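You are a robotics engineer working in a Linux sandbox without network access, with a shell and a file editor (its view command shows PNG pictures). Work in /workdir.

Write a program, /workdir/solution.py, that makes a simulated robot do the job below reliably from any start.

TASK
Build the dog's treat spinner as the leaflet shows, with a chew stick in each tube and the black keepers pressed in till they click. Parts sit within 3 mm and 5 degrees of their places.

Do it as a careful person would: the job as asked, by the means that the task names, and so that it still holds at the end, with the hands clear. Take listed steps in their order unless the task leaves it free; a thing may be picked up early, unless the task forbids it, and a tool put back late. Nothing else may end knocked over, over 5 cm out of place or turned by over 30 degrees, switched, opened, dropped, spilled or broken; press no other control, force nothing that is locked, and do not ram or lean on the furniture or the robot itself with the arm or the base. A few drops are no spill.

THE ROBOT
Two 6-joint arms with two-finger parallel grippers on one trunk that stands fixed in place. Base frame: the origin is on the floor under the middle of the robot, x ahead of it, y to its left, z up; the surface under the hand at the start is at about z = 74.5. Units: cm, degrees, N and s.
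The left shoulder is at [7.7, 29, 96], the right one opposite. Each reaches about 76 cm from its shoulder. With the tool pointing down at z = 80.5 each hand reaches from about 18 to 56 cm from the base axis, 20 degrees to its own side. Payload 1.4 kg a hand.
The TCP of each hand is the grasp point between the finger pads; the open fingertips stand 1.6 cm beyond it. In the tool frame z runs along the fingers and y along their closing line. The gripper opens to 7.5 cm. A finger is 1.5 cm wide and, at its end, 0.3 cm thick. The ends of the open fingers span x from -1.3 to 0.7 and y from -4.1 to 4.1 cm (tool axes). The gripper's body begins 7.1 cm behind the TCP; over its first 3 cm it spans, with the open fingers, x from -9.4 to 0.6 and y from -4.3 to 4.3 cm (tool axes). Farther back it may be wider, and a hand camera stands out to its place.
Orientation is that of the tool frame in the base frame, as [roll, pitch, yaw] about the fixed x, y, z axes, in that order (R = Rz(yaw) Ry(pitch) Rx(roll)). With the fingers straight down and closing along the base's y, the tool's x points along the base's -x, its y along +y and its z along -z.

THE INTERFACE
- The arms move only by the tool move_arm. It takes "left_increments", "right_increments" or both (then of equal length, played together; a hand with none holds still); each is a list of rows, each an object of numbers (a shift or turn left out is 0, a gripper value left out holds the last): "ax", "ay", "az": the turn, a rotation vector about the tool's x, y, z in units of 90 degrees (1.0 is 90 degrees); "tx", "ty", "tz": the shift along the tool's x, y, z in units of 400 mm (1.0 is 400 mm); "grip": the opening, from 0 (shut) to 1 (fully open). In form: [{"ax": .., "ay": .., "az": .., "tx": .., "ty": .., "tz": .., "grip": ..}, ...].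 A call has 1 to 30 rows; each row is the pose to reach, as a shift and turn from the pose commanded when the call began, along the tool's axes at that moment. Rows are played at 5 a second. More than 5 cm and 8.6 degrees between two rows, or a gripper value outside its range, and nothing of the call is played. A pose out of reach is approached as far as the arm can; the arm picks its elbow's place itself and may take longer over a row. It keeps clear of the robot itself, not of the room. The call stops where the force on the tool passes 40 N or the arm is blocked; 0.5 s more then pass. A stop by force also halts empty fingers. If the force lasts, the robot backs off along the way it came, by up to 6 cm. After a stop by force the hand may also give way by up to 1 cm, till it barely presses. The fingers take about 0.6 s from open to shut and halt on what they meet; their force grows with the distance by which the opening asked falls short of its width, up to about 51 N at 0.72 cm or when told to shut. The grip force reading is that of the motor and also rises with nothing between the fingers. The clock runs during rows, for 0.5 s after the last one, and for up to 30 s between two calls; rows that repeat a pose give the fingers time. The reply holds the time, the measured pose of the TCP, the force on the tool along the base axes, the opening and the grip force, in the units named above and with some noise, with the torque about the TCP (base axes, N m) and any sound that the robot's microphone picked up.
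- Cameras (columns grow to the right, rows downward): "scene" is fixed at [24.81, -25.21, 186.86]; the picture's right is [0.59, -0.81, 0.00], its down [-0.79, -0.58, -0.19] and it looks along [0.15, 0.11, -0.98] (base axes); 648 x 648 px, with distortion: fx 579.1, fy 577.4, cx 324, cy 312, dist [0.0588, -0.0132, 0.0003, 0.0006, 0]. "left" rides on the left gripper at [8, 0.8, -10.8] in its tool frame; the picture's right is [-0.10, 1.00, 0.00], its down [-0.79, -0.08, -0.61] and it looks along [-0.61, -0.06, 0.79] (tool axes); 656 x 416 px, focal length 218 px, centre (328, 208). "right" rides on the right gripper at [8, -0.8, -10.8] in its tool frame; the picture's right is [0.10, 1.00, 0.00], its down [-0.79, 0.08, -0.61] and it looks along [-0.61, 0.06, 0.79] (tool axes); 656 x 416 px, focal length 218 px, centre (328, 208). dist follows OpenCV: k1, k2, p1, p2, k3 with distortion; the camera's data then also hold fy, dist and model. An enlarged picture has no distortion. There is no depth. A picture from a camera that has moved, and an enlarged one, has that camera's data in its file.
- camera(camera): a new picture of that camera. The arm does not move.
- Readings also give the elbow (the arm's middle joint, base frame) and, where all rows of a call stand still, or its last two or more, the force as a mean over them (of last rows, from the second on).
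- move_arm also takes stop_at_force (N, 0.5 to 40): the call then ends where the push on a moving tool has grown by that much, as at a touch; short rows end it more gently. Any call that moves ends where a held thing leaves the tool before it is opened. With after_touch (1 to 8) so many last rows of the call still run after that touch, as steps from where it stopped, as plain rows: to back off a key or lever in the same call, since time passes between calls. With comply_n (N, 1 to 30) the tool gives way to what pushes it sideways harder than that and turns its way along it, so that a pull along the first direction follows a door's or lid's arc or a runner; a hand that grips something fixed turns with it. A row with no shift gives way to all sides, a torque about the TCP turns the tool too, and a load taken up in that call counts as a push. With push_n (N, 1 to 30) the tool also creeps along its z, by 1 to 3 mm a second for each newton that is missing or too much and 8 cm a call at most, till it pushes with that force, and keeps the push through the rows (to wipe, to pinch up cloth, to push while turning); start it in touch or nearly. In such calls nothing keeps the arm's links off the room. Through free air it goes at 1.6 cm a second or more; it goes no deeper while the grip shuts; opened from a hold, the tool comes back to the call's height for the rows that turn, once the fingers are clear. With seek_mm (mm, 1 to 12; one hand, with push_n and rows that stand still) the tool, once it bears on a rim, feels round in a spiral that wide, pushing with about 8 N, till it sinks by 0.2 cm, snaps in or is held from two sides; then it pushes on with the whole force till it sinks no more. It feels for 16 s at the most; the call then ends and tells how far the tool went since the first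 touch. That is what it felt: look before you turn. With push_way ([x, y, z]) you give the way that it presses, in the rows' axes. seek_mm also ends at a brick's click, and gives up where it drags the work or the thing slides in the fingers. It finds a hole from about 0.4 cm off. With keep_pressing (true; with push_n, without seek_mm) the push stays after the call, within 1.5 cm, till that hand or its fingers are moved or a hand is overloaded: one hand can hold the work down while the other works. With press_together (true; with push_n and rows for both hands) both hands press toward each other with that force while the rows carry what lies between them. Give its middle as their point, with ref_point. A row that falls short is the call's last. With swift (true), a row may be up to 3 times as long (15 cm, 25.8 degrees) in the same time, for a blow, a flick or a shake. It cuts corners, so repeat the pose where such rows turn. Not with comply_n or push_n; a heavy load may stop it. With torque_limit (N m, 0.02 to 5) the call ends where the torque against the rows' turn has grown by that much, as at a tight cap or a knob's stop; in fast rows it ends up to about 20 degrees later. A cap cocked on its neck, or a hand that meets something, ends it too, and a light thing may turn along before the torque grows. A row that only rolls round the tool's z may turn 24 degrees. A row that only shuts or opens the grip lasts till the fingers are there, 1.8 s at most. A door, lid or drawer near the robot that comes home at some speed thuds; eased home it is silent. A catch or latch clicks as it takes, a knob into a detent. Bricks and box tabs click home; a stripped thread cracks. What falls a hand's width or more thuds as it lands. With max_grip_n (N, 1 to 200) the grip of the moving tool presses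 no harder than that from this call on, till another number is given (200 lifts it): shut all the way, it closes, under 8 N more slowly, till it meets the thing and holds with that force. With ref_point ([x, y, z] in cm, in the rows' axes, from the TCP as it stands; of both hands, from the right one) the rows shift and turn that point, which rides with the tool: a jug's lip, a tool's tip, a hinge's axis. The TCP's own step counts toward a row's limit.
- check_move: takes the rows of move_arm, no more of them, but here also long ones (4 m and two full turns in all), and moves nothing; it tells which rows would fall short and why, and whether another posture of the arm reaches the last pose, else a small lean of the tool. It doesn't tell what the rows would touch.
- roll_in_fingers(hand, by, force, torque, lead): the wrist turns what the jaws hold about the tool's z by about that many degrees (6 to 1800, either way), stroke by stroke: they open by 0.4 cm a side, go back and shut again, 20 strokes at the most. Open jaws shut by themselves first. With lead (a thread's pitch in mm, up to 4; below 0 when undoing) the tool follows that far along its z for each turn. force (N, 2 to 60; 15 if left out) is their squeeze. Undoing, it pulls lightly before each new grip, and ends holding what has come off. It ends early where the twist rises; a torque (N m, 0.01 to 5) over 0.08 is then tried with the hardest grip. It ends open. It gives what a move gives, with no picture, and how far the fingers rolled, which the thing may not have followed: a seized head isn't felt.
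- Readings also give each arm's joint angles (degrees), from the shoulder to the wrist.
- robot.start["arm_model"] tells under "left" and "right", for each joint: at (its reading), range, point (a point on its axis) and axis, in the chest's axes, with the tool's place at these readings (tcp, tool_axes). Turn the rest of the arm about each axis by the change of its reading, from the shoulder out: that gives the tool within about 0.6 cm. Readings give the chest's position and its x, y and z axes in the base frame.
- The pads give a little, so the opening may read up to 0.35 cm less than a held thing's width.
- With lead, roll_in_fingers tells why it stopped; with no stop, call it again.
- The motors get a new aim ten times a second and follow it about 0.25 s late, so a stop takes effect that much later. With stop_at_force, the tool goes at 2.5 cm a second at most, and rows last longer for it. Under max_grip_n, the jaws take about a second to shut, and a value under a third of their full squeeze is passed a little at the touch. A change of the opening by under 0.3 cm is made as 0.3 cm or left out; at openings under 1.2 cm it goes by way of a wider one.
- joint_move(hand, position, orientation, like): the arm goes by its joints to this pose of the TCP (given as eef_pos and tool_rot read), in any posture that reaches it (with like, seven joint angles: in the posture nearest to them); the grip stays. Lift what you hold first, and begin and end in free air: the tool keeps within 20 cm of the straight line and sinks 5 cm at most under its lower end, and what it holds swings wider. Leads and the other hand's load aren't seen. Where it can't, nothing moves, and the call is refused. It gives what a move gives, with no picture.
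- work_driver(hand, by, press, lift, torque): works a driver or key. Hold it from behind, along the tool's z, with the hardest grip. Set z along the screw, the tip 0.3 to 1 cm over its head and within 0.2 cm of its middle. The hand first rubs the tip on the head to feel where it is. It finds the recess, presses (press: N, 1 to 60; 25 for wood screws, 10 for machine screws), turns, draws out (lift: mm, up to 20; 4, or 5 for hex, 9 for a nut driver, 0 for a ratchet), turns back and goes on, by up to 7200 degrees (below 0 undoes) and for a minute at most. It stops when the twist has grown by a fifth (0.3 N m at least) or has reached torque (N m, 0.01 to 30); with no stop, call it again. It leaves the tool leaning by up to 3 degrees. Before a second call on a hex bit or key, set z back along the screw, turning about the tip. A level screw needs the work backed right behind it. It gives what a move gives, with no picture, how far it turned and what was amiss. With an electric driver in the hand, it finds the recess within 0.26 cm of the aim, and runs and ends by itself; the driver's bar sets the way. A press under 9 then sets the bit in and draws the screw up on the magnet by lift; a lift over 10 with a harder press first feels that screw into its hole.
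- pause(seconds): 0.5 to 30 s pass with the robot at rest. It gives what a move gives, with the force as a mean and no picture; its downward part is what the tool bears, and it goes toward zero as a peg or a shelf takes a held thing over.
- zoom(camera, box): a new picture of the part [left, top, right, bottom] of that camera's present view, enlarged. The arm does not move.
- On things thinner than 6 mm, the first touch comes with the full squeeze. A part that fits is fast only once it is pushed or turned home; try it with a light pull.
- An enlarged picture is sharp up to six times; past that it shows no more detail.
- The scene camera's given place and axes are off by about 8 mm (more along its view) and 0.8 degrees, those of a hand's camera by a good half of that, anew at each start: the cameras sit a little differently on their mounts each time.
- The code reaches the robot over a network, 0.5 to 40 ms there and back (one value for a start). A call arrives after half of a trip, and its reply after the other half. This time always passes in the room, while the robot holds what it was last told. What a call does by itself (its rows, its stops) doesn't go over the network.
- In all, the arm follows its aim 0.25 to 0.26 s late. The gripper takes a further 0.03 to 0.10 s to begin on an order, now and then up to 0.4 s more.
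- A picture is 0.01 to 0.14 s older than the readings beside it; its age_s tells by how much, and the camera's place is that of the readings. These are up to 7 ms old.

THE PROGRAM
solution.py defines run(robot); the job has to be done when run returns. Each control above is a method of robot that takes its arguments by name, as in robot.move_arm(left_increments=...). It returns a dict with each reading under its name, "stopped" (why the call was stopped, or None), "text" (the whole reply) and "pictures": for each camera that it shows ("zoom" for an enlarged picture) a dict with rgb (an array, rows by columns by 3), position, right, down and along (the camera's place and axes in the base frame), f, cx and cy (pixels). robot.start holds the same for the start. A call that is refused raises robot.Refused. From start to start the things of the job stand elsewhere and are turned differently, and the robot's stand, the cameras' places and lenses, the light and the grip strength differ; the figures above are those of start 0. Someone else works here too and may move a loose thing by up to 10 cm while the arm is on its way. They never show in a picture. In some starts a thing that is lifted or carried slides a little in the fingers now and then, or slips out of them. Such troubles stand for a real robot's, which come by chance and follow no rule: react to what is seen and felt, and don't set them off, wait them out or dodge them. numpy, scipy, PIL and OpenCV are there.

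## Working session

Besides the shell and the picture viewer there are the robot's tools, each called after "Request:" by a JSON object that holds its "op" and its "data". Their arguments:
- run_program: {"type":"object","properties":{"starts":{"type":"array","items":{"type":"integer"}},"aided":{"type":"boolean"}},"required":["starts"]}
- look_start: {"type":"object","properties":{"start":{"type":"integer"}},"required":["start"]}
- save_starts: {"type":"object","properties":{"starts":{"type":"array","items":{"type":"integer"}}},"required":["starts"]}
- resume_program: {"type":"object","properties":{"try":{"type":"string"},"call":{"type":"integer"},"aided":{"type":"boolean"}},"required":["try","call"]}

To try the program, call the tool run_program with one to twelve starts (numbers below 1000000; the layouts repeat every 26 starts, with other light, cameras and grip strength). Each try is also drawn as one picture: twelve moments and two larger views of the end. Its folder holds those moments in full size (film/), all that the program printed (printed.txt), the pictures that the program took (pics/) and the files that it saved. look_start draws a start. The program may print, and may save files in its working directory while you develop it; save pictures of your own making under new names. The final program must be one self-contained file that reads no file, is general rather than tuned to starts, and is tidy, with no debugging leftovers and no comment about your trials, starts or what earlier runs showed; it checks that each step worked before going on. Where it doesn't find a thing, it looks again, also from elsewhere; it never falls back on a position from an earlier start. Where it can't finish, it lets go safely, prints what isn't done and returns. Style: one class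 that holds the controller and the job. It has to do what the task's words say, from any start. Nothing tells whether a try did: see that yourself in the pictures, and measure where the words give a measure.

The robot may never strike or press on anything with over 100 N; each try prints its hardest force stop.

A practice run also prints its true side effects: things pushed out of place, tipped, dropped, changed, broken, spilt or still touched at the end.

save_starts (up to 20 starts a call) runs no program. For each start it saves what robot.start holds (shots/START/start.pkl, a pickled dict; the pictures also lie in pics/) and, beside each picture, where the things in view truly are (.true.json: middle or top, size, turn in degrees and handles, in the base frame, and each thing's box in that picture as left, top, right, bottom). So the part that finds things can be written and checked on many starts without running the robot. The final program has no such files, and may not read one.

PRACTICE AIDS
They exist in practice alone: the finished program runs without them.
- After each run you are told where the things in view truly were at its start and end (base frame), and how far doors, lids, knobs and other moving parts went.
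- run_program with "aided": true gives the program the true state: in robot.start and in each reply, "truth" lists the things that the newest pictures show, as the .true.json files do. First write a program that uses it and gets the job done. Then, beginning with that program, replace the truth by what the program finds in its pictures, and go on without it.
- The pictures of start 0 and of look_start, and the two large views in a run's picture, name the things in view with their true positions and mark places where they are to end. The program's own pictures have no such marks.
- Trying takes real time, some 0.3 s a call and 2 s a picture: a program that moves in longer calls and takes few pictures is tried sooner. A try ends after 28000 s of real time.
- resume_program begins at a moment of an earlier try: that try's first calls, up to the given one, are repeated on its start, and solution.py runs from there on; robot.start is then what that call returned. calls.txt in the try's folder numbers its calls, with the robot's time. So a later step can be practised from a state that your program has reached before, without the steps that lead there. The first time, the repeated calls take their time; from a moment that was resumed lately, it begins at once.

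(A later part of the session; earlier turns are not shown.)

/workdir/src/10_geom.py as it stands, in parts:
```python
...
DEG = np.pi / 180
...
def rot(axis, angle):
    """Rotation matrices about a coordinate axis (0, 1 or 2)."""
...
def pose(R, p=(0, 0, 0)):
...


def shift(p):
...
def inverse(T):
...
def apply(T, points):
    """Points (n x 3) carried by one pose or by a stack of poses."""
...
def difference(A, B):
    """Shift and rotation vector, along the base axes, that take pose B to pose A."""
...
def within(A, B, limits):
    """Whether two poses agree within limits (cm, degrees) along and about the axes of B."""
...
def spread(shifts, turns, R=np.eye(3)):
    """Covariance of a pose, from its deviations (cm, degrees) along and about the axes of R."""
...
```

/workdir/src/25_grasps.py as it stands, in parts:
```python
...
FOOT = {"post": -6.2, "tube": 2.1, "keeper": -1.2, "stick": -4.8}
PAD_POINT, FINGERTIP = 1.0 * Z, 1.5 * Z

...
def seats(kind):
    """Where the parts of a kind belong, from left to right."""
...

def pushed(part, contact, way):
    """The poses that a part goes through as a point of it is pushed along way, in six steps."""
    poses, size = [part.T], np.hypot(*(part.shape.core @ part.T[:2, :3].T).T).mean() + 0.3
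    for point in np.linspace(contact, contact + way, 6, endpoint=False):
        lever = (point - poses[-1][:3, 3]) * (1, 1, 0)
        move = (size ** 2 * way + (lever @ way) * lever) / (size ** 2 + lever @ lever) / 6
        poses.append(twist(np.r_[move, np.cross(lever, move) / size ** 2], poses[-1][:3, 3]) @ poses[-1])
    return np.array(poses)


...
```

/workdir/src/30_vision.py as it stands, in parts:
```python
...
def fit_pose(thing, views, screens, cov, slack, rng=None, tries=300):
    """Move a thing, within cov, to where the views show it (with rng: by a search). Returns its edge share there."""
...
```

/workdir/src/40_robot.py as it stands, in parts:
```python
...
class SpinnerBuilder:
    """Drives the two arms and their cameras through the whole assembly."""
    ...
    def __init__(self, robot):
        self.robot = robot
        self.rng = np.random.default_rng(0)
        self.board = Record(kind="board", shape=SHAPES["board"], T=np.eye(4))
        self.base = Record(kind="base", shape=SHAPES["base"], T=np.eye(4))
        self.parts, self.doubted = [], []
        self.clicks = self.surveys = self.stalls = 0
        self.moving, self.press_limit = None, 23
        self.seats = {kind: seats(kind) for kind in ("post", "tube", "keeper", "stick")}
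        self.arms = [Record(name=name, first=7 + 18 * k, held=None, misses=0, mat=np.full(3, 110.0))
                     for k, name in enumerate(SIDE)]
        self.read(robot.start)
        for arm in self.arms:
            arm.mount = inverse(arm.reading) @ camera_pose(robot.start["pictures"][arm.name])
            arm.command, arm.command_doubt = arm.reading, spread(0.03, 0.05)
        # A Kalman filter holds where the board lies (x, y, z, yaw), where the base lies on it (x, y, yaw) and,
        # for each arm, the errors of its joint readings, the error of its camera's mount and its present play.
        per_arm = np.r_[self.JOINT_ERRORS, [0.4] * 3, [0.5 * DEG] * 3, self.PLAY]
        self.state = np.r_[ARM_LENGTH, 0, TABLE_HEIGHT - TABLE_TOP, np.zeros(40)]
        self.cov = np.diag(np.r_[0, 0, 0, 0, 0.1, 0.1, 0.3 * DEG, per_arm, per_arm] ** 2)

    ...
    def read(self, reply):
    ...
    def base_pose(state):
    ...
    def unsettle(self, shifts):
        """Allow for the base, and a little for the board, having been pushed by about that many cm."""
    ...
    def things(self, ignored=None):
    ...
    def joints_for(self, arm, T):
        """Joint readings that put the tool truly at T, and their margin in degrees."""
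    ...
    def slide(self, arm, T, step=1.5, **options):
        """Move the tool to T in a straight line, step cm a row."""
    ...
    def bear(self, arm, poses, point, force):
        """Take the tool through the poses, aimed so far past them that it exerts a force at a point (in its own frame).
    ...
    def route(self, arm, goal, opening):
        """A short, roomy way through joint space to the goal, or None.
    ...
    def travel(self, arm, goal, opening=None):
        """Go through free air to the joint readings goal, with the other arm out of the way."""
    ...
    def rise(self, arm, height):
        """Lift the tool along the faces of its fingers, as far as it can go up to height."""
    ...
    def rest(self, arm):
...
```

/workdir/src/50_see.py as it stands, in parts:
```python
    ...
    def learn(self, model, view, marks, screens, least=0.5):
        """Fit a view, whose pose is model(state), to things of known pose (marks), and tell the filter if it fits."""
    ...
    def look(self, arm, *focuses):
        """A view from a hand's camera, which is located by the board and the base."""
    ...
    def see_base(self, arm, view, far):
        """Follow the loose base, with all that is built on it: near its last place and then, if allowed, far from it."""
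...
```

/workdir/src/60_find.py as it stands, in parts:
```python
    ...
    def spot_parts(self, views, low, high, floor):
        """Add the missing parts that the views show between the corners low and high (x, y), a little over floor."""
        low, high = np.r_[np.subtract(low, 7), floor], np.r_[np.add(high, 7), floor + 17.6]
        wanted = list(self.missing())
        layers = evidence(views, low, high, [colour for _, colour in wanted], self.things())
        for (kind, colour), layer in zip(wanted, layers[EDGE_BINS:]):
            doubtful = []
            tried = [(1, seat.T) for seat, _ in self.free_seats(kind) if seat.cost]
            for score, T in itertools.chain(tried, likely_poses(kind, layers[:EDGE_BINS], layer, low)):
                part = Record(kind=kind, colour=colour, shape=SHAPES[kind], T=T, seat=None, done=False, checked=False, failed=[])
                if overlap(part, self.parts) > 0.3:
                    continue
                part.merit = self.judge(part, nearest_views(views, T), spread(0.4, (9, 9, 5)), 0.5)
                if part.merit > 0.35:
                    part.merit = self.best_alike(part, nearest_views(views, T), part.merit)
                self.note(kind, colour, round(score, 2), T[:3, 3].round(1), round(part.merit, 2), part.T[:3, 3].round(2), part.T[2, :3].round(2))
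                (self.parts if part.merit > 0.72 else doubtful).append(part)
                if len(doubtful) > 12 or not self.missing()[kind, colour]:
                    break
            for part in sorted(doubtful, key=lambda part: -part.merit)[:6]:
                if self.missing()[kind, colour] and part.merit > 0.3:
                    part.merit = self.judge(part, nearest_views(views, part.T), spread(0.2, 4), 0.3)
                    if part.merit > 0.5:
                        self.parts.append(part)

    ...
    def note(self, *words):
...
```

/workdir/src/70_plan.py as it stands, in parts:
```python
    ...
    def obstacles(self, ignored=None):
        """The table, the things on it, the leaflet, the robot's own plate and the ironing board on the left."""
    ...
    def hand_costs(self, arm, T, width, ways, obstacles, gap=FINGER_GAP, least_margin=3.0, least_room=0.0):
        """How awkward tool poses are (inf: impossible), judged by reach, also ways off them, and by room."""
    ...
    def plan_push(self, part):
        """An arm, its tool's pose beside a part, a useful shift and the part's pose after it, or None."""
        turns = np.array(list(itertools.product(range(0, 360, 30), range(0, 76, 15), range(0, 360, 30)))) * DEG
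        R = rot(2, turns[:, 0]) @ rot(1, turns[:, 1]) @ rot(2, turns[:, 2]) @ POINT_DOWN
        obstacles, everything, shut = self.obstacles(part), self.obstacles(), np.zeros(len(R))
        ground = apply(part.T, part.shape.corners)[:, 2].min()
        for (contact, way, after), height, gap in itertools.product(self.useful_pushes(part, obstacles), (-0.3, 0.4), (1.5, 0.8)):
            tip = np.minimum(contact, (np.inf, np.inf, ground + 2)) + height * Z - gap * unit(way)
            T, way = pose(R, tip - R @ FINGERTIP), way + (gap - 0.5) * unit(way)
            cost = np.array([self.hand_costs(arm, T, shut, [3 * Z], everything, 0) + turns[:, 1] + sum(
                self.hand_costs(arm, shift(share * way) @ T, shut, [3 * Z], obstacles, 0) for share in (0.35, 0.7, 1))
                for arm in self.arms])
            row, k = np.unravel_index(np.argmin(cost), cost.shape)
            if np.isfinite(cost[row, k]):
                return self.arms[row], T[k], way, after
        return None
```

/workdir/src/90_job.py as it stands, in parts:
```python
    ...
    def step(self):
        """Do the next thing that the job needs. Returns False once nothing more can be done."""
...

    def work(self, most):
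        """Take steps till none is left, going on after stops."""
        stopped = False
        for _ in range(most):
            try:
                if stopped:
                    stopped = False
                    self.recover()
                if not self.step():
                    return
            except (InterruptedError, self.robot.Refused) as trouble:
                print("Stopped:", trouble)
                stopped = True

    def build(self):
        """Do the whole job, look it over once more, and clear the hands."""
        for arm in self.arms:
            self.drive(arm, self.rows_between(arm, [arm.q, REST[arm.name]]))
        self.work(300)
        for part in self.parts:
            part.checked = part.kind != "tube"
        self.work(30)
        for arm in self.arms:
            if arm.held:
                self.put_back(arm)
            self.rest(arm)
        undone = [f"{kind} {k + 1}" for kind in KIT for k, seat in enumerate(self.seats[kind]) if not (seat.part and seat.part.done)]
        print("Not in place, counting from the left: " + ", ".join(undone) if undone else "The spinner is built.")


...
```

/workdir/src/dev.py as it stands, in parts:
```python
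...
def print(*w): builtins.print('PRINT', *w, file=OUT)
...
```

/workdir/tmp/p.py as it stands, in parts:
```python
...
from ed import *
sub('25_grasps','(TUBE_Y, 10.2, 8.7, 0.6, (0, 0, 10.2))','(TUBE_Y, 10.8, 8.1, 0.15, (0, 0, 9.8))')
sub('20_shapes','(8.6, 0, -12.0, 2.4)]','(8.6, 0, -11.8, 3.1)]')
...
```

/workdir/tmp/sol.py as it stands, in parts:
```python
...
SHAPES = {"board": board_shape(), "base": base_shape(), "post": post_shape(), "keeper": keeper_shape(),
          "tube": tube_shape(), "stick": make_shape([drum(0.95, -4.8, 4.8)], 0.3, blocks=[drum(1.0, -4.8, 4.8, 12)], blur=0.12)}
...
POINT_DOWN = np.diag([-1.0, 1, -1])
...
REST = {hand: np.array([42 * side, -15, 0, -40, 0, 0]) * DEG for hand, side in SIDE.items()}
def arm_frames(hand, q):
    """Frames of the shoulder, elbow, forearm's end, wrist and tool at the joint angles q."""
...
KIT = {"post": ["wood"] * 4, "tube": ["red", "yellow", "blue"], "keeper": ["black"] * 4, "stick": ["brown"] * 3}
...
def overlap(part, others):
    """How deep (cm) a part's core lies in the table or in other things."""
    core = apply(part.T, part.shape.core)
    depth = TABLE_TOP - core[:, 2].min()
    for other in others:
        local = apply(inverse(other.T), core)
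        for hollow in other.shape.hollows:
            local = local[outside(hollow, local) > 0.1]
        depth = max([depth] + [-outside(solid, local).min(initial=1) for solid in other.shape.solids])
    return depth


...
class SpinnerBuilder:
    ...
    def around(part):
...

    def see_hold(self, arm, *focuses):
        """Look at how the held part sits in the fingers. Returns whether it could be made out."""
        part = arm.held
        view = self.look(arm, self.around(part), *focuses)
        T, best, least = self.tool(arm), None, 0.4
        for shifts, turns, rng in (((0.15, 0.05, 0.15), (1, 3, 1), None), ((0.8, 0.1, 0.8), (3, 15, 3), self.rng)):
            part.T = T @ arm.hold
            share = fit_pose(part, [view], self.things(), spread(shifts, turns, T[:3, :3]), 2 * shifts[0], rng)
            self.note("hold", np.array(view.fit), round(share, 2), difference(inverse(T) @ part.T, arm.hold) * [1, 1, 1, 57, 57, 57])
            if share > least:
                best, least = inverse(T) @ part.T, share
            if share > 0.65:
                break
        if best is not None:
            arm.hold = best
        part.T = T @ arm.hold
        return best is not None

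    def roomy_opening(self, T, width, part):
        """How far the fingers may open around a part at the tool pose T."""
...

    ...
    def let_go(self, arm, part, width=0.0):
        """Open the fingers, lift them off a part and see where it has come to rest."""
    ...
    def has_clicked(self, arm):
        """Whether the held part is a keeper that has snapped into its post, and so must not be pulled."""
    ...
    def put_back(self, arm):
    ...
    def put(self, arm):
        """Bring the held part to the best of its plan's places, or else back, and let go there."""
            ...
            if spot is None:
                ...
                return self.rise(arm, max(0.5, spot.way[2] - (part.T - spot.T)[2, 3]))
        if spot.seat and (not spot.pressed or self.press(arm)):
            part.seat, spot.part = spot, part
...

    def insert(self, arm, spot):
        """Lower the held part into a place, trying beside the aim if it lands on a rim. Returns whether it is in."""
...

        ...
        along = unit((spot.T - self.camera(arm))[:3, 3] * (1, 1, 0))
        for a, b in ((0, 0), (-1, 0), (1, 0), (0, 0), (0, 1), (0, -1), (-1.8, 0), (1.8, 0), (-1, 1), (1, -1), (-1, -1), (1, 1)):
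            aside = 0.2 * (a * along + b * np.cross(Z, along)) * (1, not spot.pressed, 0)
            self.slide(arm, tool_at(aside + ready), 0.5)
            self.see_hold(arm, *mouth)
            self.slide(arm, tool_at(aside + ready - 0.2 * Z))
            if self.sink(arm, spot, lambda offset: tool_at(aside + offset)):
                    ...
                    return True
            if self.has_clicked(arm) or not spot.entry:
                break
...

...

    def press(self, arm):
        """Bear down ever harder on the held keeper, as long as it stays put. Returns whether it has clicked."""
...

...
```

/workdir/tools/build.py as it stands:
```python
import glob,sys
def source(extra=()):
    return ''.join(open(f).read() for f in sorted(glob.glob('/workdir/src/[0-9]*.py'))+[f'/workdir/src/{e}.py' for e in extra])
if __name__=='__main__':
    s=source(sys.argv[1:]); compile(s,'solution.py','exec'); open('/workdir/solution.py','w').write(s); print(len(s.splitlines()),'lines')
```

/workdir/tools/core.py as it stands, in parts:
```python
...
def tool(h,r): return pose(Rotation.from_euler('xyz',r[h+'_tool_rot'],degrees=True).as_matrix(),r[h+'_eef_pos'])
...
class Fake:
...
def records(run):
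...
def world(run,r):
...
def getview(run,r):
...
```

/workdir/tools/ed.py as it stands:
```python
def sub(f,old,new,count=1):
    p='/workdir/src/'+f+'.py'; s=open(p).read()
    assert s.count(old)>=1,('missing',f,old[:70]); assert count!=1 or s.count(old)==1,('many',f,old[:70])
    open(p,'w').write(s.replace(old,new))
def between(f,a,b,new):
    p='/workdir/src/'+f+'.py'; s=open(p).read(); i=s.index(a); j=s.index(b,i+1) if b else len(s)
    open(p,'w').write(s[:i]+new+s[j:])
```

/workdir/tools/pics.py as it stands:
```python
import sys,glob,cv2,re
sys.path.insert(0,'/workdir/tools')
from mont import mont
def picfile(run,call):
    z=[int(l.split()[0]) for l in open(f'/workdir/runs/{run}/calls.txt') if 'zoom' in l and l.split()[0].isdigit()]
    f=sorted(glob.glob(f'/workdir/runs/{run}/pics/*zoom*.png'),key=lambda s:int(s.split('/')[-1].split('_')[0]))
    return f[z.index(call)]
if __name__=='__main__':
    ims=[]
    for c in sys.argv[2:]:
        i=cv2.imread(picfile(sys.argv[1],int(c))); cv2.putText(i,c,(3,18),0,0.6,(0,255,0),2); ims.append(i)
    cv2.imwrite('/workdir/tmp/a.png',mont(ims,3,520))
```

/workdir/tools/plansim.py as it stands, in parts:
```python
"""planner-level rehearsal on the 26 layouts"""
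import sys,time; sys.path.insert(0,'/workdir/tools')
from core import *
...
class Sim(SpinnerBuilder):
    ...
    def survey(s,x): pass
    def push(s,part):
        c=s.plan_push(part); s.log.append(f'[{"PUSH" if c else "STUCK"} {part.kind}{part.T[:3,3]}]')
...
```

```bash
cd /workdir && cat > tmp/e.py <<'E'
import sys; sys.path.insert(0,'/workdir/tools')
from ed import *
sub('60_find','''                    if part.merit > 0.5:
''','''                    afloat = overlap(part, self.things()) < -0.9
                    if part.merit > 0.5 and not afloat:
''')
sub('35_spot','''"""How deep (cm) a part's core lies in the table or in other things."""''','''"""How deep (cm, from -1 on) a part's core lies in the table or in other things."""''')
sub('25_grasps','''def pushed(part''','''def fingertip_turns(step):
    """Orientations of the tool, step degrees apart, in which its shut fingertips may push on something."""
    turns = np.array(list(itertools.product(range(0, 360, step), np.arange(0, 76, step / 2), range(0, 360, step)))) * DEG
    return rot(2, turns[:, 0]) @ rot(1, turns[:, 1]) @ rot(2, turns[:, 2]) @ POINT_DOWN, turns[:, 1]


def pushed(part''')
sub('70_plan','''        turns = np.array(list(itertools.product(range(0, 360, 30), range(0, 76, 15), range(0, 360, 30)))) * DEG
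        R = rot(2, turns[:, 0]) @ rot(1, turns[:, 1]) @ rot(2, turns[:, 2]) @ POINT_DOWN
''','''        R, tilt = fingertip_turns(30)
''')
sub('70_plan','+ turns[:, 1] + sum(','+ tilt + sum(')
open('/workdir/src/70_plan.py','a').write('''    def plan_top_press(self, seat):
        """An arm, its tool's orientation and the corner of its shut fingertips for a press on a keeper's top, or None."""
        R, tilt = fingertip_turns(15)
        tips = FINGERTIP - 0.6 * np.sign(R[:, 2, :1].round(3)) * X
        T = pose(R, seat.T[:3, 3] + (KEEPER_TOP + 0.7) * Z) @ shift(-tips)
        cost = np.array([self.hand_costs(arm, T, np.zeros(len(T)), [1.5 * Z], self.obstacles(), 0) for arm in self.arms])
        cost += 3 * tilt + 10 * np.abs(R[:, 2, 1])
        row, k = np.unravel_index(np.argmin(cost), cost.shape)
        return (self.arms[row], R[k], tips[k]) if np.isfinite(cost[row, k]) else None

''')
sub('25_grasps','PAD_POINT, FINGERTIP = 1.0 * Z, 1.5 * Z','PAD_POINT, FINGERTIP, KEEPER_TOP = 1.0 * Z, 1.5 * Z, 1.2')
between('80_act','    def see_hold(','    def roomy_opening(','''    def see_hold(self, arm, *focuses, enough=0.65):
        """Look at how the held part sits in the fingers, searching till it fits well enough. Returns whether it is made out."""
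        part = arm.held
        view = self.look(arm, self.around(part), *focuses)
        T, hold, least = self.tool(arm), arm.hold, 0.4
        for shifts, turns, rng in [((0.15, 0.05, 0.15), (1, 3, 1), None)] + [((0.8, 0.1, 0.8), (3, 15, 3), self.rng)] * 3:
            part.T = T @ hold
            share = fit_pose(part, [view], self.things(), spread(shifts, turns, T[:3, :3]), 2 * shifts[0], rng)
            self.note("hold", np.array(view.fit), round(share, 2), difference(inverse(T) @ part.T, hold) * [1, 1, 1, 57, 57, 57])
            if share > least:
                arm.hold, least = inverse(T) @ part.T, share + 0.02
            if share > (0.9 if rng else enough):
                break
        part.T = T @ arm.hold
        return least > 0.4

''')
between('80_act','        if spot.seat and (not spot.pressed','    def insert(','''        loose = spot.pressed and not (self.has_clicked(arm) or self.press(arm, arm.hold[:3, 3]))
        if loose:
            part.failed.append((arm, self.tool(arm)))
        elif spot.seat:
            part.seat, spot.part = spot, part
        self.let_go(arm, part)
        if loose and not self.doubted:
            self.press_top(part, spot)

''')
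sub('80_act','''        for a, b in ((0, 0), (-1, 0), (1, 0), (0, 0), (0, 1), (0, -1), (-1.8, 0), (1.8, 0), (-1, 1), (1, -1), (-1, -1), (1, 1)):
''','''        tries = ((0, 0), (-1, 0), (1, 0), (0, 0), (0, 1), (0, -1), (-1.8, 0), (1.8, 0), (-1, 1), (1, -1), (-1, -1), (1, 1))
        for k, (a, b) in enumerate(tries):
''')
sub('80_act','''            self.see_hold(arm, *mouth)
            self.slide(arm, tool_at(aside + ready - 0.2''','''            self.see_hold(arm, *mouth, enough=0.65 if k < 2 else 0.95)
            self.slide(arm, tool_at(aside + ready - 0.2''')
between('80_act','    def press(self','    def push(','''    def press(self, arm, point):
        """Bear down ever harder at a point of the tool's frame, as long as it stays put. Returns whether there is a click."""
        start, clicks, moved = self.tool(arm), self.clicks, -0.2 * Z
        for newtons in (0, *range(2, self.press_limit + 1, 3)):
            if self.clicks > clicks or np.linalg.norm(arm.force) > 33 or np.linalg.norm(moved) > 0.6 + 0.06 * newtons:
                break
            self.bear(arm, shift(moved * Z) @ start, point, -newtons * Z)
            moved = apply(self.tool(arm) - start, [point])[0]
            self.note("press", newtons, moved, arm.force, self.clicks)
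        self.bear(arm, shift(-0.15 * Z) @ start, point, 0 * Z)
        self.press_limit = max(newtons + 3, 20) if self.clicks > clicks else min(self.press_limit + 2, 38)
        self.unsettle(0.1)
        return self.clicks > clicks

    def press_top(self, part, seat):
        """Press a keeper that sits loose in its post home with the shut fingertips."""
        def tool_at(height):
            return pose(R, seat.T[:3, 3] + (KEEPER_TOP + height) * Z - R @ tip)

        choice = within(part.T, seat.T, (0.6, 0.25, 0.5, 6, 6, 6)) and self.plan_top_press(seat)
        if not choice:
            return
        arm, R, tip = choice
        self.note("TOP", arm.name, R[:, 2], R[:, 0])
        self.travel(arm, self.joints_for(arm, tool_at(2.2))[0], 0)
        for height in (0.8, 0.15):
            self.look(arm, self.around(part))
            self.slide(arm, tool_at(height), 0.5, in_touch=height < 0.5)
        if self.press(arm, tip):
            part.seat, seat.part = seat, part
        self.rise(arm, 2)

''')
between('90_job','    def build(',None,'''    def clear_hands(self):
        """Put down what a hand still holds and take both out of the way. Returns whether more is left to do."""
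        for arm in self.arms:
            if arm.held and self.has_clicked(arm):
                self.put(arm)
            elif arm.held:
                self.put_back(arm)
        for arm in self.arms:
            self.rest(arm)
        return False

    def build(self):
        """Do the whole job, look at the tubes once more, and clear the hands."""
        self.work(self.step, 300)
        for part in self.parts:
            part.checked &= part.kind != "tube"
        self.work(self.step, 30)
        self.work(self.clear_hands, 5)
        undone = [f"{kind} {k + 1}" for kind in KIT for k, seat in enumerate(self.seats[kind])
                  if not (seat.part and seat.part.done)]
        print("Not in place, counting from the left: " + ", ".join(undone) if undone else "The spinner is built.")


def run(robot):
    SpinnerBuilder(robot).build()
''')
sub('90_job','''    def work(self, most):
        """Take steps till none is left, going on after stops."""''','''    def work(self, step, most):
        """Repeat a step till it has nothing left to do, going on after stops."""''')
sub('90_job','if not self.step():','if not step():')
sub('90_job','except (InterruptedError, self.robot.Refused)','except (InterruptedError, np.linalg.LinAlgError, self.robot.Refused)')
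E
python3 tmp/e.py; cat > tmp/r.py <<'E'
import sys; sys.path.insert(0,'/workdir/tools')
from core import *
np.set_printoptions(precision=1,suppress=True,linewidth=200)
for n in range(26):
    b=SpinnerBuilder(Fake(n)); o=[]
    for arm in b.arms:
        legs=b.route(arm,REST[arm.name],7.5)
        T=arm_frames(arm.name,np.array(legs[0]+legs[1]))[-1] if legs else None
        o.append((arm.reading[:3,3],len(T),T[:,2,3].min().round(1)) if legs else None)
    print(n,o)
E
python3 tmp/r.py | cut -c1-200 | sed 's/array//g; s/np.float64//g' | head -8; cat tools/plansim.py
```

```text
0 [(([31. , 12.4, 97.6]), 18, (97.6)), (([ 33.8, -20.5,  97.6]), 15, (97.6))]
1 [(([32. , 23.2, 97.6]), 15, (97.6)), (([ 28.2, -43.3,  97.6]), 12, (97.6))]
2 [(([25.2, 47.3, 97.5]), 12, (97.6)), (([ 27. , -45.3,  97.6]), 12, (97.6))]
3 [(([32.2, 22.6, 97.6]), 15, (97.6)), (([ 29.4, -41. ,  97.6]), 12, (97.6))]
4 [(([30.6, 13.3, 97.6]), 17, (97.6)), (([ 31.6, -10.7,  97.6]), 18, (97.6))]
5 [(([24.6, 47.9, 97.5]), 12, (97.5)), (([25.9, -8.5, 99.8]), 19, (99.8))]
6 [(([25.9, 46.4, 97.5]), 12, (97.5)), (([ 29.5, -15.6,  97.6]), 17, (97.6))]
7 [(([28.7, 42.2, 97.3]), 12, (97.3)), (([ 33.7, -20.5,  97.6]), 15, (97.6))]
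"""planner-level rehearsal on the 26 layouts"""
import sys,time; sys.path.insert(0,'/workdir/tools')
from core import *
np.set_printoptions(precision=1,suppress=True)
FIX=[Record(shape=SHAPES[k],T=np.eye(4)) for k in ('board','base')]
def true_parts(n,rng):
    c=np.r_[centre(n),75.3]; out=[]; cols=list(rng.permutation(KIT['tube']))
    for t in things(n):
        if t['name'] not in KIND: continue
        kind=KIND[t['name']]; p=np.array(t['centre'])-c; tilt=t['tilt']; yaw=t.get('yaw') or 0
        flip=np.pi*rng.integers(2)
        if tilt<10 or tilt>170: R=rot(2,(yaw+90*(kind!='tube' or 1))*DEG)@rot(0,np.pi*(tilt>90))
        else:
            h=np.ptp(t['foot_top_z']); RR=[rot(2,yaw*DEG+f)@rot(1,tilt*DEG)@rot(2,a*DEG) for a in range(0,180,3) for f in (flip,flip+np.pi)]
            def bad(R): return abs(np.abs(R[2])@np.ptp(SHAPES[kind].corners,axis=0)-h)+max(0,overlap(Record(shape=SHAPES[kind],T=pose(R,p)),FIX)+0.2)+0.1*min(abs(R[2,0]),abs(R[2,1]))+0.01*abs(R[2,1 if kind=='tube' else 0])
            R=min(RR,key=bad)
        out.append(Record(kind=kind,colour=cols.pop() if kind=='tube' else KIT[kind][0],shape=SHAPES[kind],T=pose(R,p),seat=None,done=False,checked=False,failed=[],lying=False))
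    return out
class Sim(SpinnerBuilder):
    def __init__(s,n,seed):
        super().__init__(Fake(n)); s.state[:2]=centre(n); rng=np.random.default_rng(seed*100+n); s.log=[]
        P=true_parts(n,rng); s.parts=[p for p in P if not p.lying]
        for p in P:
            if p.lying:
                for _ in range(50):
                    p.T[:3,:3]=rot(2,rng.uniform(0,6.3))@(rot(0,90*DEG) if p.kind in('post','keeper') else rot(1,90*DEG))
                    if overlap(p,s.things())<-0.2: break
                s.parts.append(p)
        for a in s.arms: a.q=REST[a.name]
    def pick(s,plan):
        arm,part=plan.arm,plan.part; arm.held,arm.hold,arm.plan=part,inverse(plan.grasp),plan
        spot,_=s.choose_place(arm); arm.held=None
        T=spot.T.copy(); tag=''
        k=np.argmax(np.abs(T[2,:3]))
        if abs(T[2,k])<0.99:
            v=np.cross(T[:3,k]*np.sign(T[2,k]),Z); T=twist(np.r_[0,0,0,unit(v)*np.arcsin(np.linalg.norm(v))],T[:3,3])@T
            T[2,3]+=apply(spot.T,part.shape.corners)[:,2].min()-apply(T,part.shape.corners)[:,2].min(); tag='~'
        part.T=T
        s.log.append(f'{part.kind[0]}{plan.cost:.0f}{tag}'+('.' if spot.seat else '>'))
        if spot.seat: part.seat,spot.part,part.done,part.checked=spot,part,True,True
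    def search_around(s,m): pass
    def survey(s,x): pass
    def push(s,part):
        c=s.plan_push(part); s.log.append(f'[{"PUSH" if c else "STUCK"} {part.kind}{part.T[:3,3]}]')
        if c: part.T=c[3]
if __name__=='__main__':
    seed=int(sys.argv[1])
    for n in map(int,sys.argv[2:]):
        s=Sim(n,seed); t=time.time()
        for _ in range(120):
            if not s.step() or s.stalls>14: break
        print(n,centre(n),len(s.parts),'left',sum(not p.seat for p in s.parts),''.join(s.log).replace('.',' ',0),'%.0fs'%(time.time()-t),flush=True)
```

```bash
cd /workdir && python3 tmp/r.py | grep -c None; sed -i 's/def survey(s,x): pass/def survey(s): s.surveys+=1/' tools/plansim.py; python3 - <<'E'
import sys; sys.path.insert(0,'/workdir/tools')
from ed import *
sub('40_robot','''        self.moving, self.press_limit = None, 23
''','')
sub('40_robot','''        self.read(robot.start)
''','''        self.moving, self.press_limit = self.arms[0], 23
        self.read(robot.start)
''')
E
cat > tmp/tp.py <<'E'
import sys,time; sys.path.insert(0,'/workdir/tools')
from core import *
np.set_printoptions(precision=2,suppress=True,linewidth=200)
for c in ((45.7,0),(55.7,7.5),(60.7,-7.5),(61.7,2.5)):
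    b=SpinnerBuilder(Fake(0)); b.state[:2]=c
    for kind in ('post','tube','keeper'):
        for s in b.seats[kind]: b.parts.append(Record(kind=kind,shape=SHAPES[kind],T=s.T,seat=s))
    t=time.time(); o=[b.plan_top_press(s) for s in b.seats['keeper']]
    print(c,[(x[0].name[0],x[1][:,2],x[2][0]) if x else None for x in o],round(time.time()-t,1))
run='019_start24'; R=records(run); rng=np.random.default_rng(1)
for n in list(R)[2:22]:
    r=R[n]; b,arm=world(run,r); v=getview(run,r); s0=b.state.copy()
    if not r['fit'][1]: continue
    d=rng.uniform(-1,1,3)*(7,7,0.6); b.state[4:7]+=d; b.base.T=b.base_pose(b.state)
    for p in b.parts:
        if p.seat: p.T=b.base.T@p.seat.on_base
    t=time.time(); f=b.learn(functools.partial(b.camera,arm),v,[b.board],b.things()); g=b.see_base(arm,v,f>0.7)
    print(n,np.array(r['fit']),d,round(f,2),round(g,2),(b.state-s0)[4:7],round(time.time()-t,1))
E
python3 tmp/tp.py | sed 's/array//g; s/np.float64//g'
```

```text
0
(45.7, 0) [('l', ([ 0.,  0., -1.]), (0.0)), ('l', ([-0.03, -0.13, -0.99]), (-0.6)), ('r', ([-0.03,  0.13, -0.99]), (-0.6)), ('r', ([ 0.,  0., -1.]), (0.0))] 0.5
(55.7, 7.5) [('l', ([ 0.37, -0.1 , -0.92]), (0.6)), ('l', ([ 0.43, -0.25, -0.87]), (0.6)), ('l', ([ 0.53, -0.3 , -0.79]), (0.6)), ('r', ([ 0.53,  0.3 , -0.79]), (0.6))] 0.3
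(60.7, -7.5) [('l', ([ 0.61, -0.35, -0.71]), (0.6)), ('r', ([ 0.61,  0.35, -0.71]), (0.6)), ('r', ([ 0.59,  0.16, -0.79]), (0.6)), ('r', ([ 0.59,  0.16, -0.79]), (0.6))] 0.3
(61.7, 2.5) [('l', ([ 0.59, -0.16, -0.79]), (0.6)), ('l', ([ 0.61, -0.35, -0.71]), (0.6)), ('r', ([ 0.61,  0.35, -0.71]), (0.6)), ('r', ([ 0.61,  0.35, -0.71]), (0.6))] 0.2
12 [0.85 0.9 ] [ 0.17  6.31 -0.43] 0.84 0.0 [ 0.17  6.31 -0.43] 0.7
16 [0.87 0.94] [ 6.28 -2.63 -0.09] 0.87 0.0 [ 6.28 -2.64 -0.09] 0.6
19 [0.93 0.97] [ 4.59 -1.27  0.06] 0.93 0.97 [ 0.17 -0.04  0.  ] 0.5
23 [0.89 0.97] [-6.61  3.55  0.05] 0.89 0.97 [-0.    0.06  0.  ] 1.1
26 [0.89 0.97] [-2.38  4.04 -0.24] 0.89 0.97 [ 0.08  0.05 -0.  ] 1.2
30 [0.84 0.78] [-0.65 -5.12 -0.12] 0.84 0.93 [-0.04  0.13 -0.  ] 0.9
37 [0.95 0.94] [-4.15 -3.33  0.3 ] 0.95 0.9 [-0.02 -0.05 -0.  ] 1.0
43 [0.95 0.93] [-3.07 -0.21  0.58] 0.94 0.88 [-0.03 -0.03 -0.  ] 1.2
46 [0.92 0.96] [6.46 3.15 0.05] 0.91 0.94 [ 0.03 -0.03 -0.  ] 1.3
50 [0.93 0.97] [-3.12 -4.75  0.56] 0.93 0.94 [-0.   -0.02 -0.  ] 1.8
60 [0.92 0.97] [ 0.22 -5.38  0.15] 0.92 0.88 [ 0.03  0.02 -0.  ] 1.6
66 [0.96 0.96] [3.87 1.58 0.5 ] 0.95 0.97 [-0.03  0.01 -0.  ] 2.2
70 [0.94 0.78] [-6.45  0.4  -0.05] 0.82 0.79 [-0.05 -0.05 -0.  ] 2.9
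76 [0.9  0.79] [-6.13  1.98  0.42] 0.83 0.82 [-0.01 -0.09 -0.  ] 1.8
98 [0.97 0.67] [ 1.3  -3.36  0.41] 0.97 0.0 [ 1.3  -3.36  0.41] 0.5
```

```bash
cd /workdir && python3 - <<'E'
import sys; sys.path.insert(0,'/workdir/tools')
from ed import *
sub('80_act','if self.has_clicked(arm) or not spot.entry:','if self.has_clicked(arm) or not spot.entry or arm.misses > 3:')
E
rm -rf runs/00* runs/01[0-6]*/pics; (python3 tools/plansim.py 1 0 2 4 6 8 10 12 14 16 18 20 22 24 > tmp/ps1.txt & python3 tools/plansim.py 1 1 3 5 7 9 11 13 15 17 19 21 23 25 > tmp/ps2.txt; wait); cat tmp/ps1.txt tmp/ps2.txt | awk '{print $1,$(NF),$0~/left 0/, gsub(/PUSH/,""), gsub(/STUCK/,""), gsub(/>/,"")}' | sort -n | paste - - - -; python3 tools/build.py dev
```

```text
Still running in the background as job /tmp/bash_jobs.1000/2fd7c73da177 (pid 14458).
```

```bash
cat /tmp/bash_jobs.1000/2fd7c73da177/std{out,err}
```

```text
0 40s 1 0 0 8	1 37s 1 0 0 8	2 100s 1 2 0 15	3 45s 1 0 0 6
4 54s 1 0 0 9	5 38s 1 0 0 8	6 45s 1 1 0 9	7 53s 1 2 0 5
8 36s 1 1 0 8	9 61s 1 1 0 10	10 26s 1 1 0 9	11 43s 1 0 0 12
12 41s 1 0 0 8	13 80s 1 1 0 9	14 34s 1 1 0 11	15 27s 1 0 0 8
16 42s 1 0 0 8	17 36s 1 0 0 5	18 35s 1 0 0 7	19 134s 1 1 0 13
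20 41s 1 1 0 9	21 125s 1 1 0 16	22 36s 1 1 0 9	23 36s 1 0 0 9
24 97s 1 1 0 13	25 38s 1 0 0 6		
1916 lines
```

Request:
{"op": "run_program", "data": {"starts": [13,4,5,8,9], "aided": true}}

```text
start 13: the program ran to its end; ended at 1348 s after 993 calls; force stops 0; side effects: none; picture: runs/020_start13/film.png
truly, at the start (base frame, cm): forked post middle [42.3, 19.1, 76.2], turned 80.0 degrees; forked post middle [45.6, 8.5, 76.2], turned -172.0 degrees; forked post middle [55.3, 19.6, 76.2], turned -36.0 degrees; forked post middle [35.9, 3.6, 76.2], turned 1.0 degrees; treat tube middle [35.4, -48.1, 80.0], turned -158.0 degrees; chew stick middle [38.2, -28.5, 80.1], turned -90.0 degrees; treat tube middle [37.3, -22.1, 80.0], turned 35.0 degrees; chew stick middle [38.2, -35.5, 80.1], turned -90.0 degrees; treat tube middle [49.0, -34.6, 80.0], turned -40.0 degrees; chew stick middle [38.2, -42.5, 80.1], turned -90.0 degrees; axle keeper middle [31.4, 14.7, 75.7], turned -168.0 degrees; axle keeper middle [52.3, 34.1, 76.0], turned 90.0 degrees; axle keeper middle [36.3, 34.9, 75.9], turned 90.0 degrees; axle keeper middle [34.8, -3.7, 76.2], turned 171.0 degrees; spinner base middle [50.7, -7.5, 76.4], turned -90.0 degrees; spinner work board middle [50.7, -7.5, 75.9], turned -90.0 degrees
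truly, at the end (base frame, cm): forked post middle [50.7, 1.8, 82.1], turned -90.0 degrees; forked post middle [50.7, -10.6, 82.1], turned -91.0 degrees; forked post middle [50.7, -4.4, 82.1], turned -90.0 degrees; forked post middle [50.7, -16.8, 82.1], turned 90.0 degrees; treat tube middle [50.6, -1.3, 84.7], turned -90.0 degrees; chew stick middle [50.9, -7.6, 86.1], turned 76.0 degrees; treat tube middle [50.7, -7.4, 84.6], turned 90.0 degrees; chew stick middle [51.0, -1.4, 86.1], turned -1.0 degrees; treat tube middle [50.6, -13.7, 84.7], turned 90.0 degrees; chew stick middle [50.9, -13.7, 86.1], turned 167.0 degrees; axle keeper middle [50.7, 1.8, 88.5], turned 90.0 degrees; axle keeper middle [50.7, -4.4, 88.5], turned 90.0 degrees; axle keeper middle [50.7, -10.6, 88.5], turned 90.0 degrees; axle keeper middle [50.7, -16.8, 88.5], turned -90.0 degrees; tea towel middle [25.0, 70.2, 88.2], its own corners [[8.3, 81.5, 88.0], [8.5, 81.1, 88.2], [9.2, 81.2, 88.3], [9.6, 81.2, 88.6]], 27% lying open; ironing board middle [15.0, 70.0, 43.9], turned 0.0 degrees

start 4: the program ran to its end; ended at 1132 s after 851 calls; force stops 0; side effects: none; picture: runs/020_start4/film.png
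truly, at the start (base frame, cm): forked post middle [49.3, 39.5, 76.2], turned -72.0 degrees; forked post middle [50.3, 29.5, 76.2], turned 17.0 degrees; forked post middle [28.5, 16.2, 76.2], turned 0.0 degrees; forked post middle [28.1, 8.8, 76.1], turned 0.0 degrees; treat tube middle [47.2, -34.3, 80.0], turned 180.0 degrees; chew stick middle [33.2, -18.5, 80.1], turned -90.0 degrees; treat tube middle [45.2, -16.1, 80.0], turned -149.0 degrees; chew stick middle [33.2, -25.5, 80.1], turned -90.0 degrees; treat tube middle [40.4, -24.4, 80.0], turned 88.0 degrees; chew stick middle [33.2, -32.5, 80.1], turned -90.0 degrees; axle keeper middle [47.1, 33.4, 76.2], turned -24.0 degrees; axle keeper middle [32.1, 44.9, 75.9], turned 90.0 degrees; axle keeper middle [34.0, 1.5, 76.2], turned -20.0 degrees; axle keeper middle [48.5, 24.7, 76.2], turned 49.0 degrees; spinner work board middle [45.7, 2.5, 75.9], turned -90.0 degrees; spinner base middle [45.7, 2.5, 76.4], turned -90.0 degrees
truly, at the end (base frame, cm): forked post middle [45.7, -0.6, 82.1], turned -90.0 degrees; forked post middle [45.7, 11.8, 82.1], turned -90.0 degrees; forked post middle [45.7, 5.6, 82.1], turned -90.0 degrees; forked post middle [45.7, -6.8, 82.1], turned 90.0 degrees; treat tube middle [45.9, 8.7, 84.7], turned -90.0 degrees; chew stick middle [45.5, 8.7, 86.1], turned 179.0 degrees; treat tube middle [45.8, 2.4, 84.6], turned -90.0 degrees; chew stick middle [45.7, 2.5, 86.1], turned -120.0 degrees; treat tube middle [45.8, -3.7, 84.6], turned 90.0 degrees; chew stick middle [45.7, -3.7, 86.1], turned 166.0 degrees; axle keeper middle [45.7, 5.6, 88.5], turned 90.0 degrees; axle keeper middle [45.7, -0.6, 88.5], turned -89.0 degrees; axle keeper middle [45.7, -6.8, 88.5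], turned -90.0 degrees

start 5: the program ran to its end; ended at 1009 s after 753 calls; force stops 0; side effects: none; picture: runs/020_start5/film.png
truly, at the start (base frame, cm): forked post middle [53.0, 33.6, 76.2], turned 105.0 degrees; forked post middle [37.7, -0.8, 81.5], turned -54.0 degrees; forked post middle [32.7, 24.1, 76.0], turned 0.0 degrees; forked post middle [50.9, 27.5, 81.5], turned 78.0 degrees; treat tube middle [58.3, -51.2, 76.4], turned -168.0 degrees; chew stick middle [38.2, -23.5, 80.1], turned -90.0 degrees; treat tube middle [36.1, -8.3, 80.0], turned -107.0 degrees; chew stick middle [38.2, -30.5, 80.1], turned -90.0 degrees; treat tube middle [53.5, -32.7, 80.0], turned -105.0 degrees; chew stick middle [38.2, -37.5, 80.1], turned -90.0 degrees; axle keeper middle [41.5, 29.5, 76.2], turned -179.0 degrees; axle keeper middle [34.4, 11.0, 76.2], turned 146.0 degrees; axle keeper middle [38.8, 10.8, 76.2], turned 176.0 degrees; axle keeper middle [53.7, 18.8, 76.2], turned -113.0 degrees; tea towel middle [25.0, 75.2, 88.2], its own corners [[8.3, 86.5, 88.0], [8.5, 86.1, 88.2], [9.2, 86.2, 88.3], [9.6, 86.2, 88.6]], 27% lying open; ironing board middle [15.0, 75.0, 43.9], turned 0.0 degrees
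truly, at the end (base frame, cm): forked post middle [50.7, 0.6, 82.1], turned -90.0 degrees; forked post middle [50.7, -11.8, 82.1], turned -90.0 degrees; forked post middle [50.7, 6.8, 82.1], turned -90.0 degrees; forked post middle [50.7, -5.6, 82.1], turned 90.0 degrees; treat tube middle [50.7, 3.7, 84.6], turned -90.0 degrees; chew stick middle [50.7, -8.7, 86.1], turned -16.0 degrees; treat tube middle [50.7, -2.5, 84.6], turned -90.0 degrees; chew stick middle [50.7, 3.5, 86.1], turned 16.0 degrees; treat tube middle [50.8, -8.8, 84.6], turned -90.0 degrees; chew stick middle [50.8, -2.3, 86.1], turned -61.0 degrees; axle keeper middle [50.7, -5.6, 88.5], turned 90.0 degrees; axle keeper middle [50.7, -11.8, 88.5], turned -90.0 degrees; axle keeper middle [50.7, 6.8, 88.5], turned 90.0 degrees; axle keeper middle [50.7, 0.6, 88.5], turned 90.0 degrees; tea towel middle [25.0, 75.2, 88.2], its own corners [[8.3, 86.5, 88.0], [8.5, 86.1, 88.2], [9.2, 86.2, 88.3], [9.6, 86.2, 88.6]], 27% lying open; ironing board middle [15.0, 75.0, 43.9], turned 0.0 degrees

start 8: the program ran to its end; ended at 1031 s after 757 calls; force stops 0; side effects: none; picture: runs/020_start8/film.png
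truly, at the start (base frame, cm): forked post middle [57.6, 38.7, 76.2], turned -94.0 degrees; forked post middle [46.1, 33.0, 77.9], turned -145.0 degrees; forked post middle [60.7, 48.6, 76.2], turned -86.0 degrees; forked post middle [41.7, 23.4, 76.8], turned 90.0 degrees; treat tube middle [60.4, -32.1, 80.0], turned -11.0 degrees; chew stick middle [43.2, -13.5, 80.1], turned -90.0 degrees; treat tube middle [42.3, 1.2, 80.0], turned -101.0 degrees; chew stick middle [43.2, -20.5, 80.1], turned -90.0 degrees; treat tube middle [60.5, -21.1, 80.0], turned 62.0 degrees; chew stick middle [43.2, -27.5, 80.1], turned -90.0 degrees; axle keeper middle [37.2, 39.8, 75.4], turned 164.0 degrees; axle keeper middle [42.0, 17.2, 76.2], turned -119.0 degrees; axle keeper middle [40.8, 8.8, 76.2], turned 15.0 degrees; axle keeper middle [57.3, 28.8, 76.2], turned -102.0 degrees; tea towel middle [30.0, 85.2, 88.2], its own corners [[13.3, 96.5, 88.0], [13.5, 96.1, 88.2], [14.2, 96.2, 88.3], [14.6, 96.2, 88.6]], 27% lying open; ironing board middle [20.0, 85.0, 43.9], turned 0.0 degrees
truly, at the end (base frame, cm): forked post middle [55.7, 10.6, 82.1], turned -91.0 degrees; forked post middle [55.7, -1.8, 82.1], turned 90.0 degrees; forked post middle [55.7, 16.8, 82.1], turned -90.0 degrees; forked post middle [55.7, 4.4, 82.1], turned -90.0 degrees; treat tube middle [55.7, 13.7, 84.6], turned -90.0 degrees; chew stick middle [55.6, 13.6, 86.1], turned -60.0 degrees; treat tube middle [55.7, 7.5, 84.6], turned -90.0 degrees; chew stick middle [55.8, 7.5, 86.1], turned -60.0 degrees; treat tube middle [55.6, 1.4, 84.7], turned 90.0 degrees; chew stick middle [56.1, 1.1, 86.1], turned -15.0 degrees; axle keeper middle [55.7, 10.6, 88.5], turned 90.0 degrees; axle keeper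 middle [55.7, 4.4, 88.5], turned 91.0 degrees; axle keeper middle [55.7, -1.8, 88.5], turned -90.0 degrees; axle keeper middle [55.7, 16.8, 88.5], turned 90.0 degrees; tea towel middle [30.0, 85.2, 88.2], its own corners [[13.3, 96.5, 88.0], [13.5, 96.1, 88.2], [14.2, 96.2, 88.3], [14.6, 96.2, 88.6]], 27% lying open

start 9: the program ran to its end; ended at 1213 s after 904 calls; force stops 0; side effects: none; picture: runs/020_start9/film.png
truly, at the start (base frame, cm): forked post middle [60.7, 15.0, 76.2], turned 28.0 degrees; forked post middle [60.9, 25.1, 76.2], turned -3.0 degrees; forked post middle [57.7, 27.0, 78.0], turned -149.0 degrees; forked post middle [39.1, 0.1, 76.2], turned -16.0 degrees; treat tube middle [59.7, -34.1, 80.0], turned -84.0 degrees; chew stick middle [43.2, -28.5, 80.1], turned -90.0 degrees; treat tube middle [41.3, -14.7, 80.0], turned -172.0 degrees; chew stick middle [43.2, -35.5, 80.1], turned -90.0 degrees; treat tube middle [55.0, -46.1, 80.0], turned -165.0 degrees; chew stick middle [43.2, -42.5, 80.1], turned -90.0 degrees; axle keeper middle [56.1, 30.8, 76.2], turned 81.0 degrees; axle keeper middle [39.8, 34.9, 75.4], turned 99.0 degrees; axle keeper middle [47.4, 17.3, 76.2], turned 15.0 degrees; axle keeper middle [42.9, 7.3, 76.2], turned 10.0 degrees; tea towel middle [30.0, 70.2, 88.2], its own corners [[13.3, 81.5, 88.0], [13.5, 81.1, 88.2], [14.2, 81.2, 88.3], [14.6, 81.2, 88.6]], 27% lying open; ironing board middle [20.0, 70.0, 43.9], turned 0.0 degrees
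truly, at the end (base frame, cm): forked post middle [55.7, -4.4, 82.1], turned -90.0 degrees; forked post middle [55.7, 1.8, 82.1], turned -90.0 degrees; forked post middle [55.7, -10.6, 82.1], turned 90.0 degrees; forked post middle [55.7, -16.8, 82.1], turned 90.0 degrees; treat tube middle [55.7, -1.2, 84.6], turned -90.0 degrees; chew stick middle [55.6, -7.6, 86.1], turned -89.0 degrees; treat tube middle [55.7, -7.5, 84.6], turned -89.0 degrees; chew stick middle [55.9, -1.2, 86.1], turned -15.0 degrees; treat tube middle [55.8, -13.7, 84.6], turned -90.0 degrees; chew stick middle [55.6, -13.7, 86.1], turned -60.0 degrees; axle keeper middle [55.7, 1.8, 88.5], turned 90.0 degrees; axle keeper middle [55.7, -10.6, 88.5], turned 90.0 degrees; axle keeper middle [55.7, -4.4, 88.5], turned 90.0 degrees; axle keeper middle [55.7, -16.8, 88.5], turned -90.0 degrees; tea towel middle [30.0, 70.2, 88.2], its own corners [[13.3, 81.5, 88.0], [13.5, 81.1, 88.2], [14.2, 81.2, 88.3], [14.6, 81.2, 88.6]], 27% lying open; ironing board middle [20.0, 70.0, 43.9], turned 0.0 degrees
```

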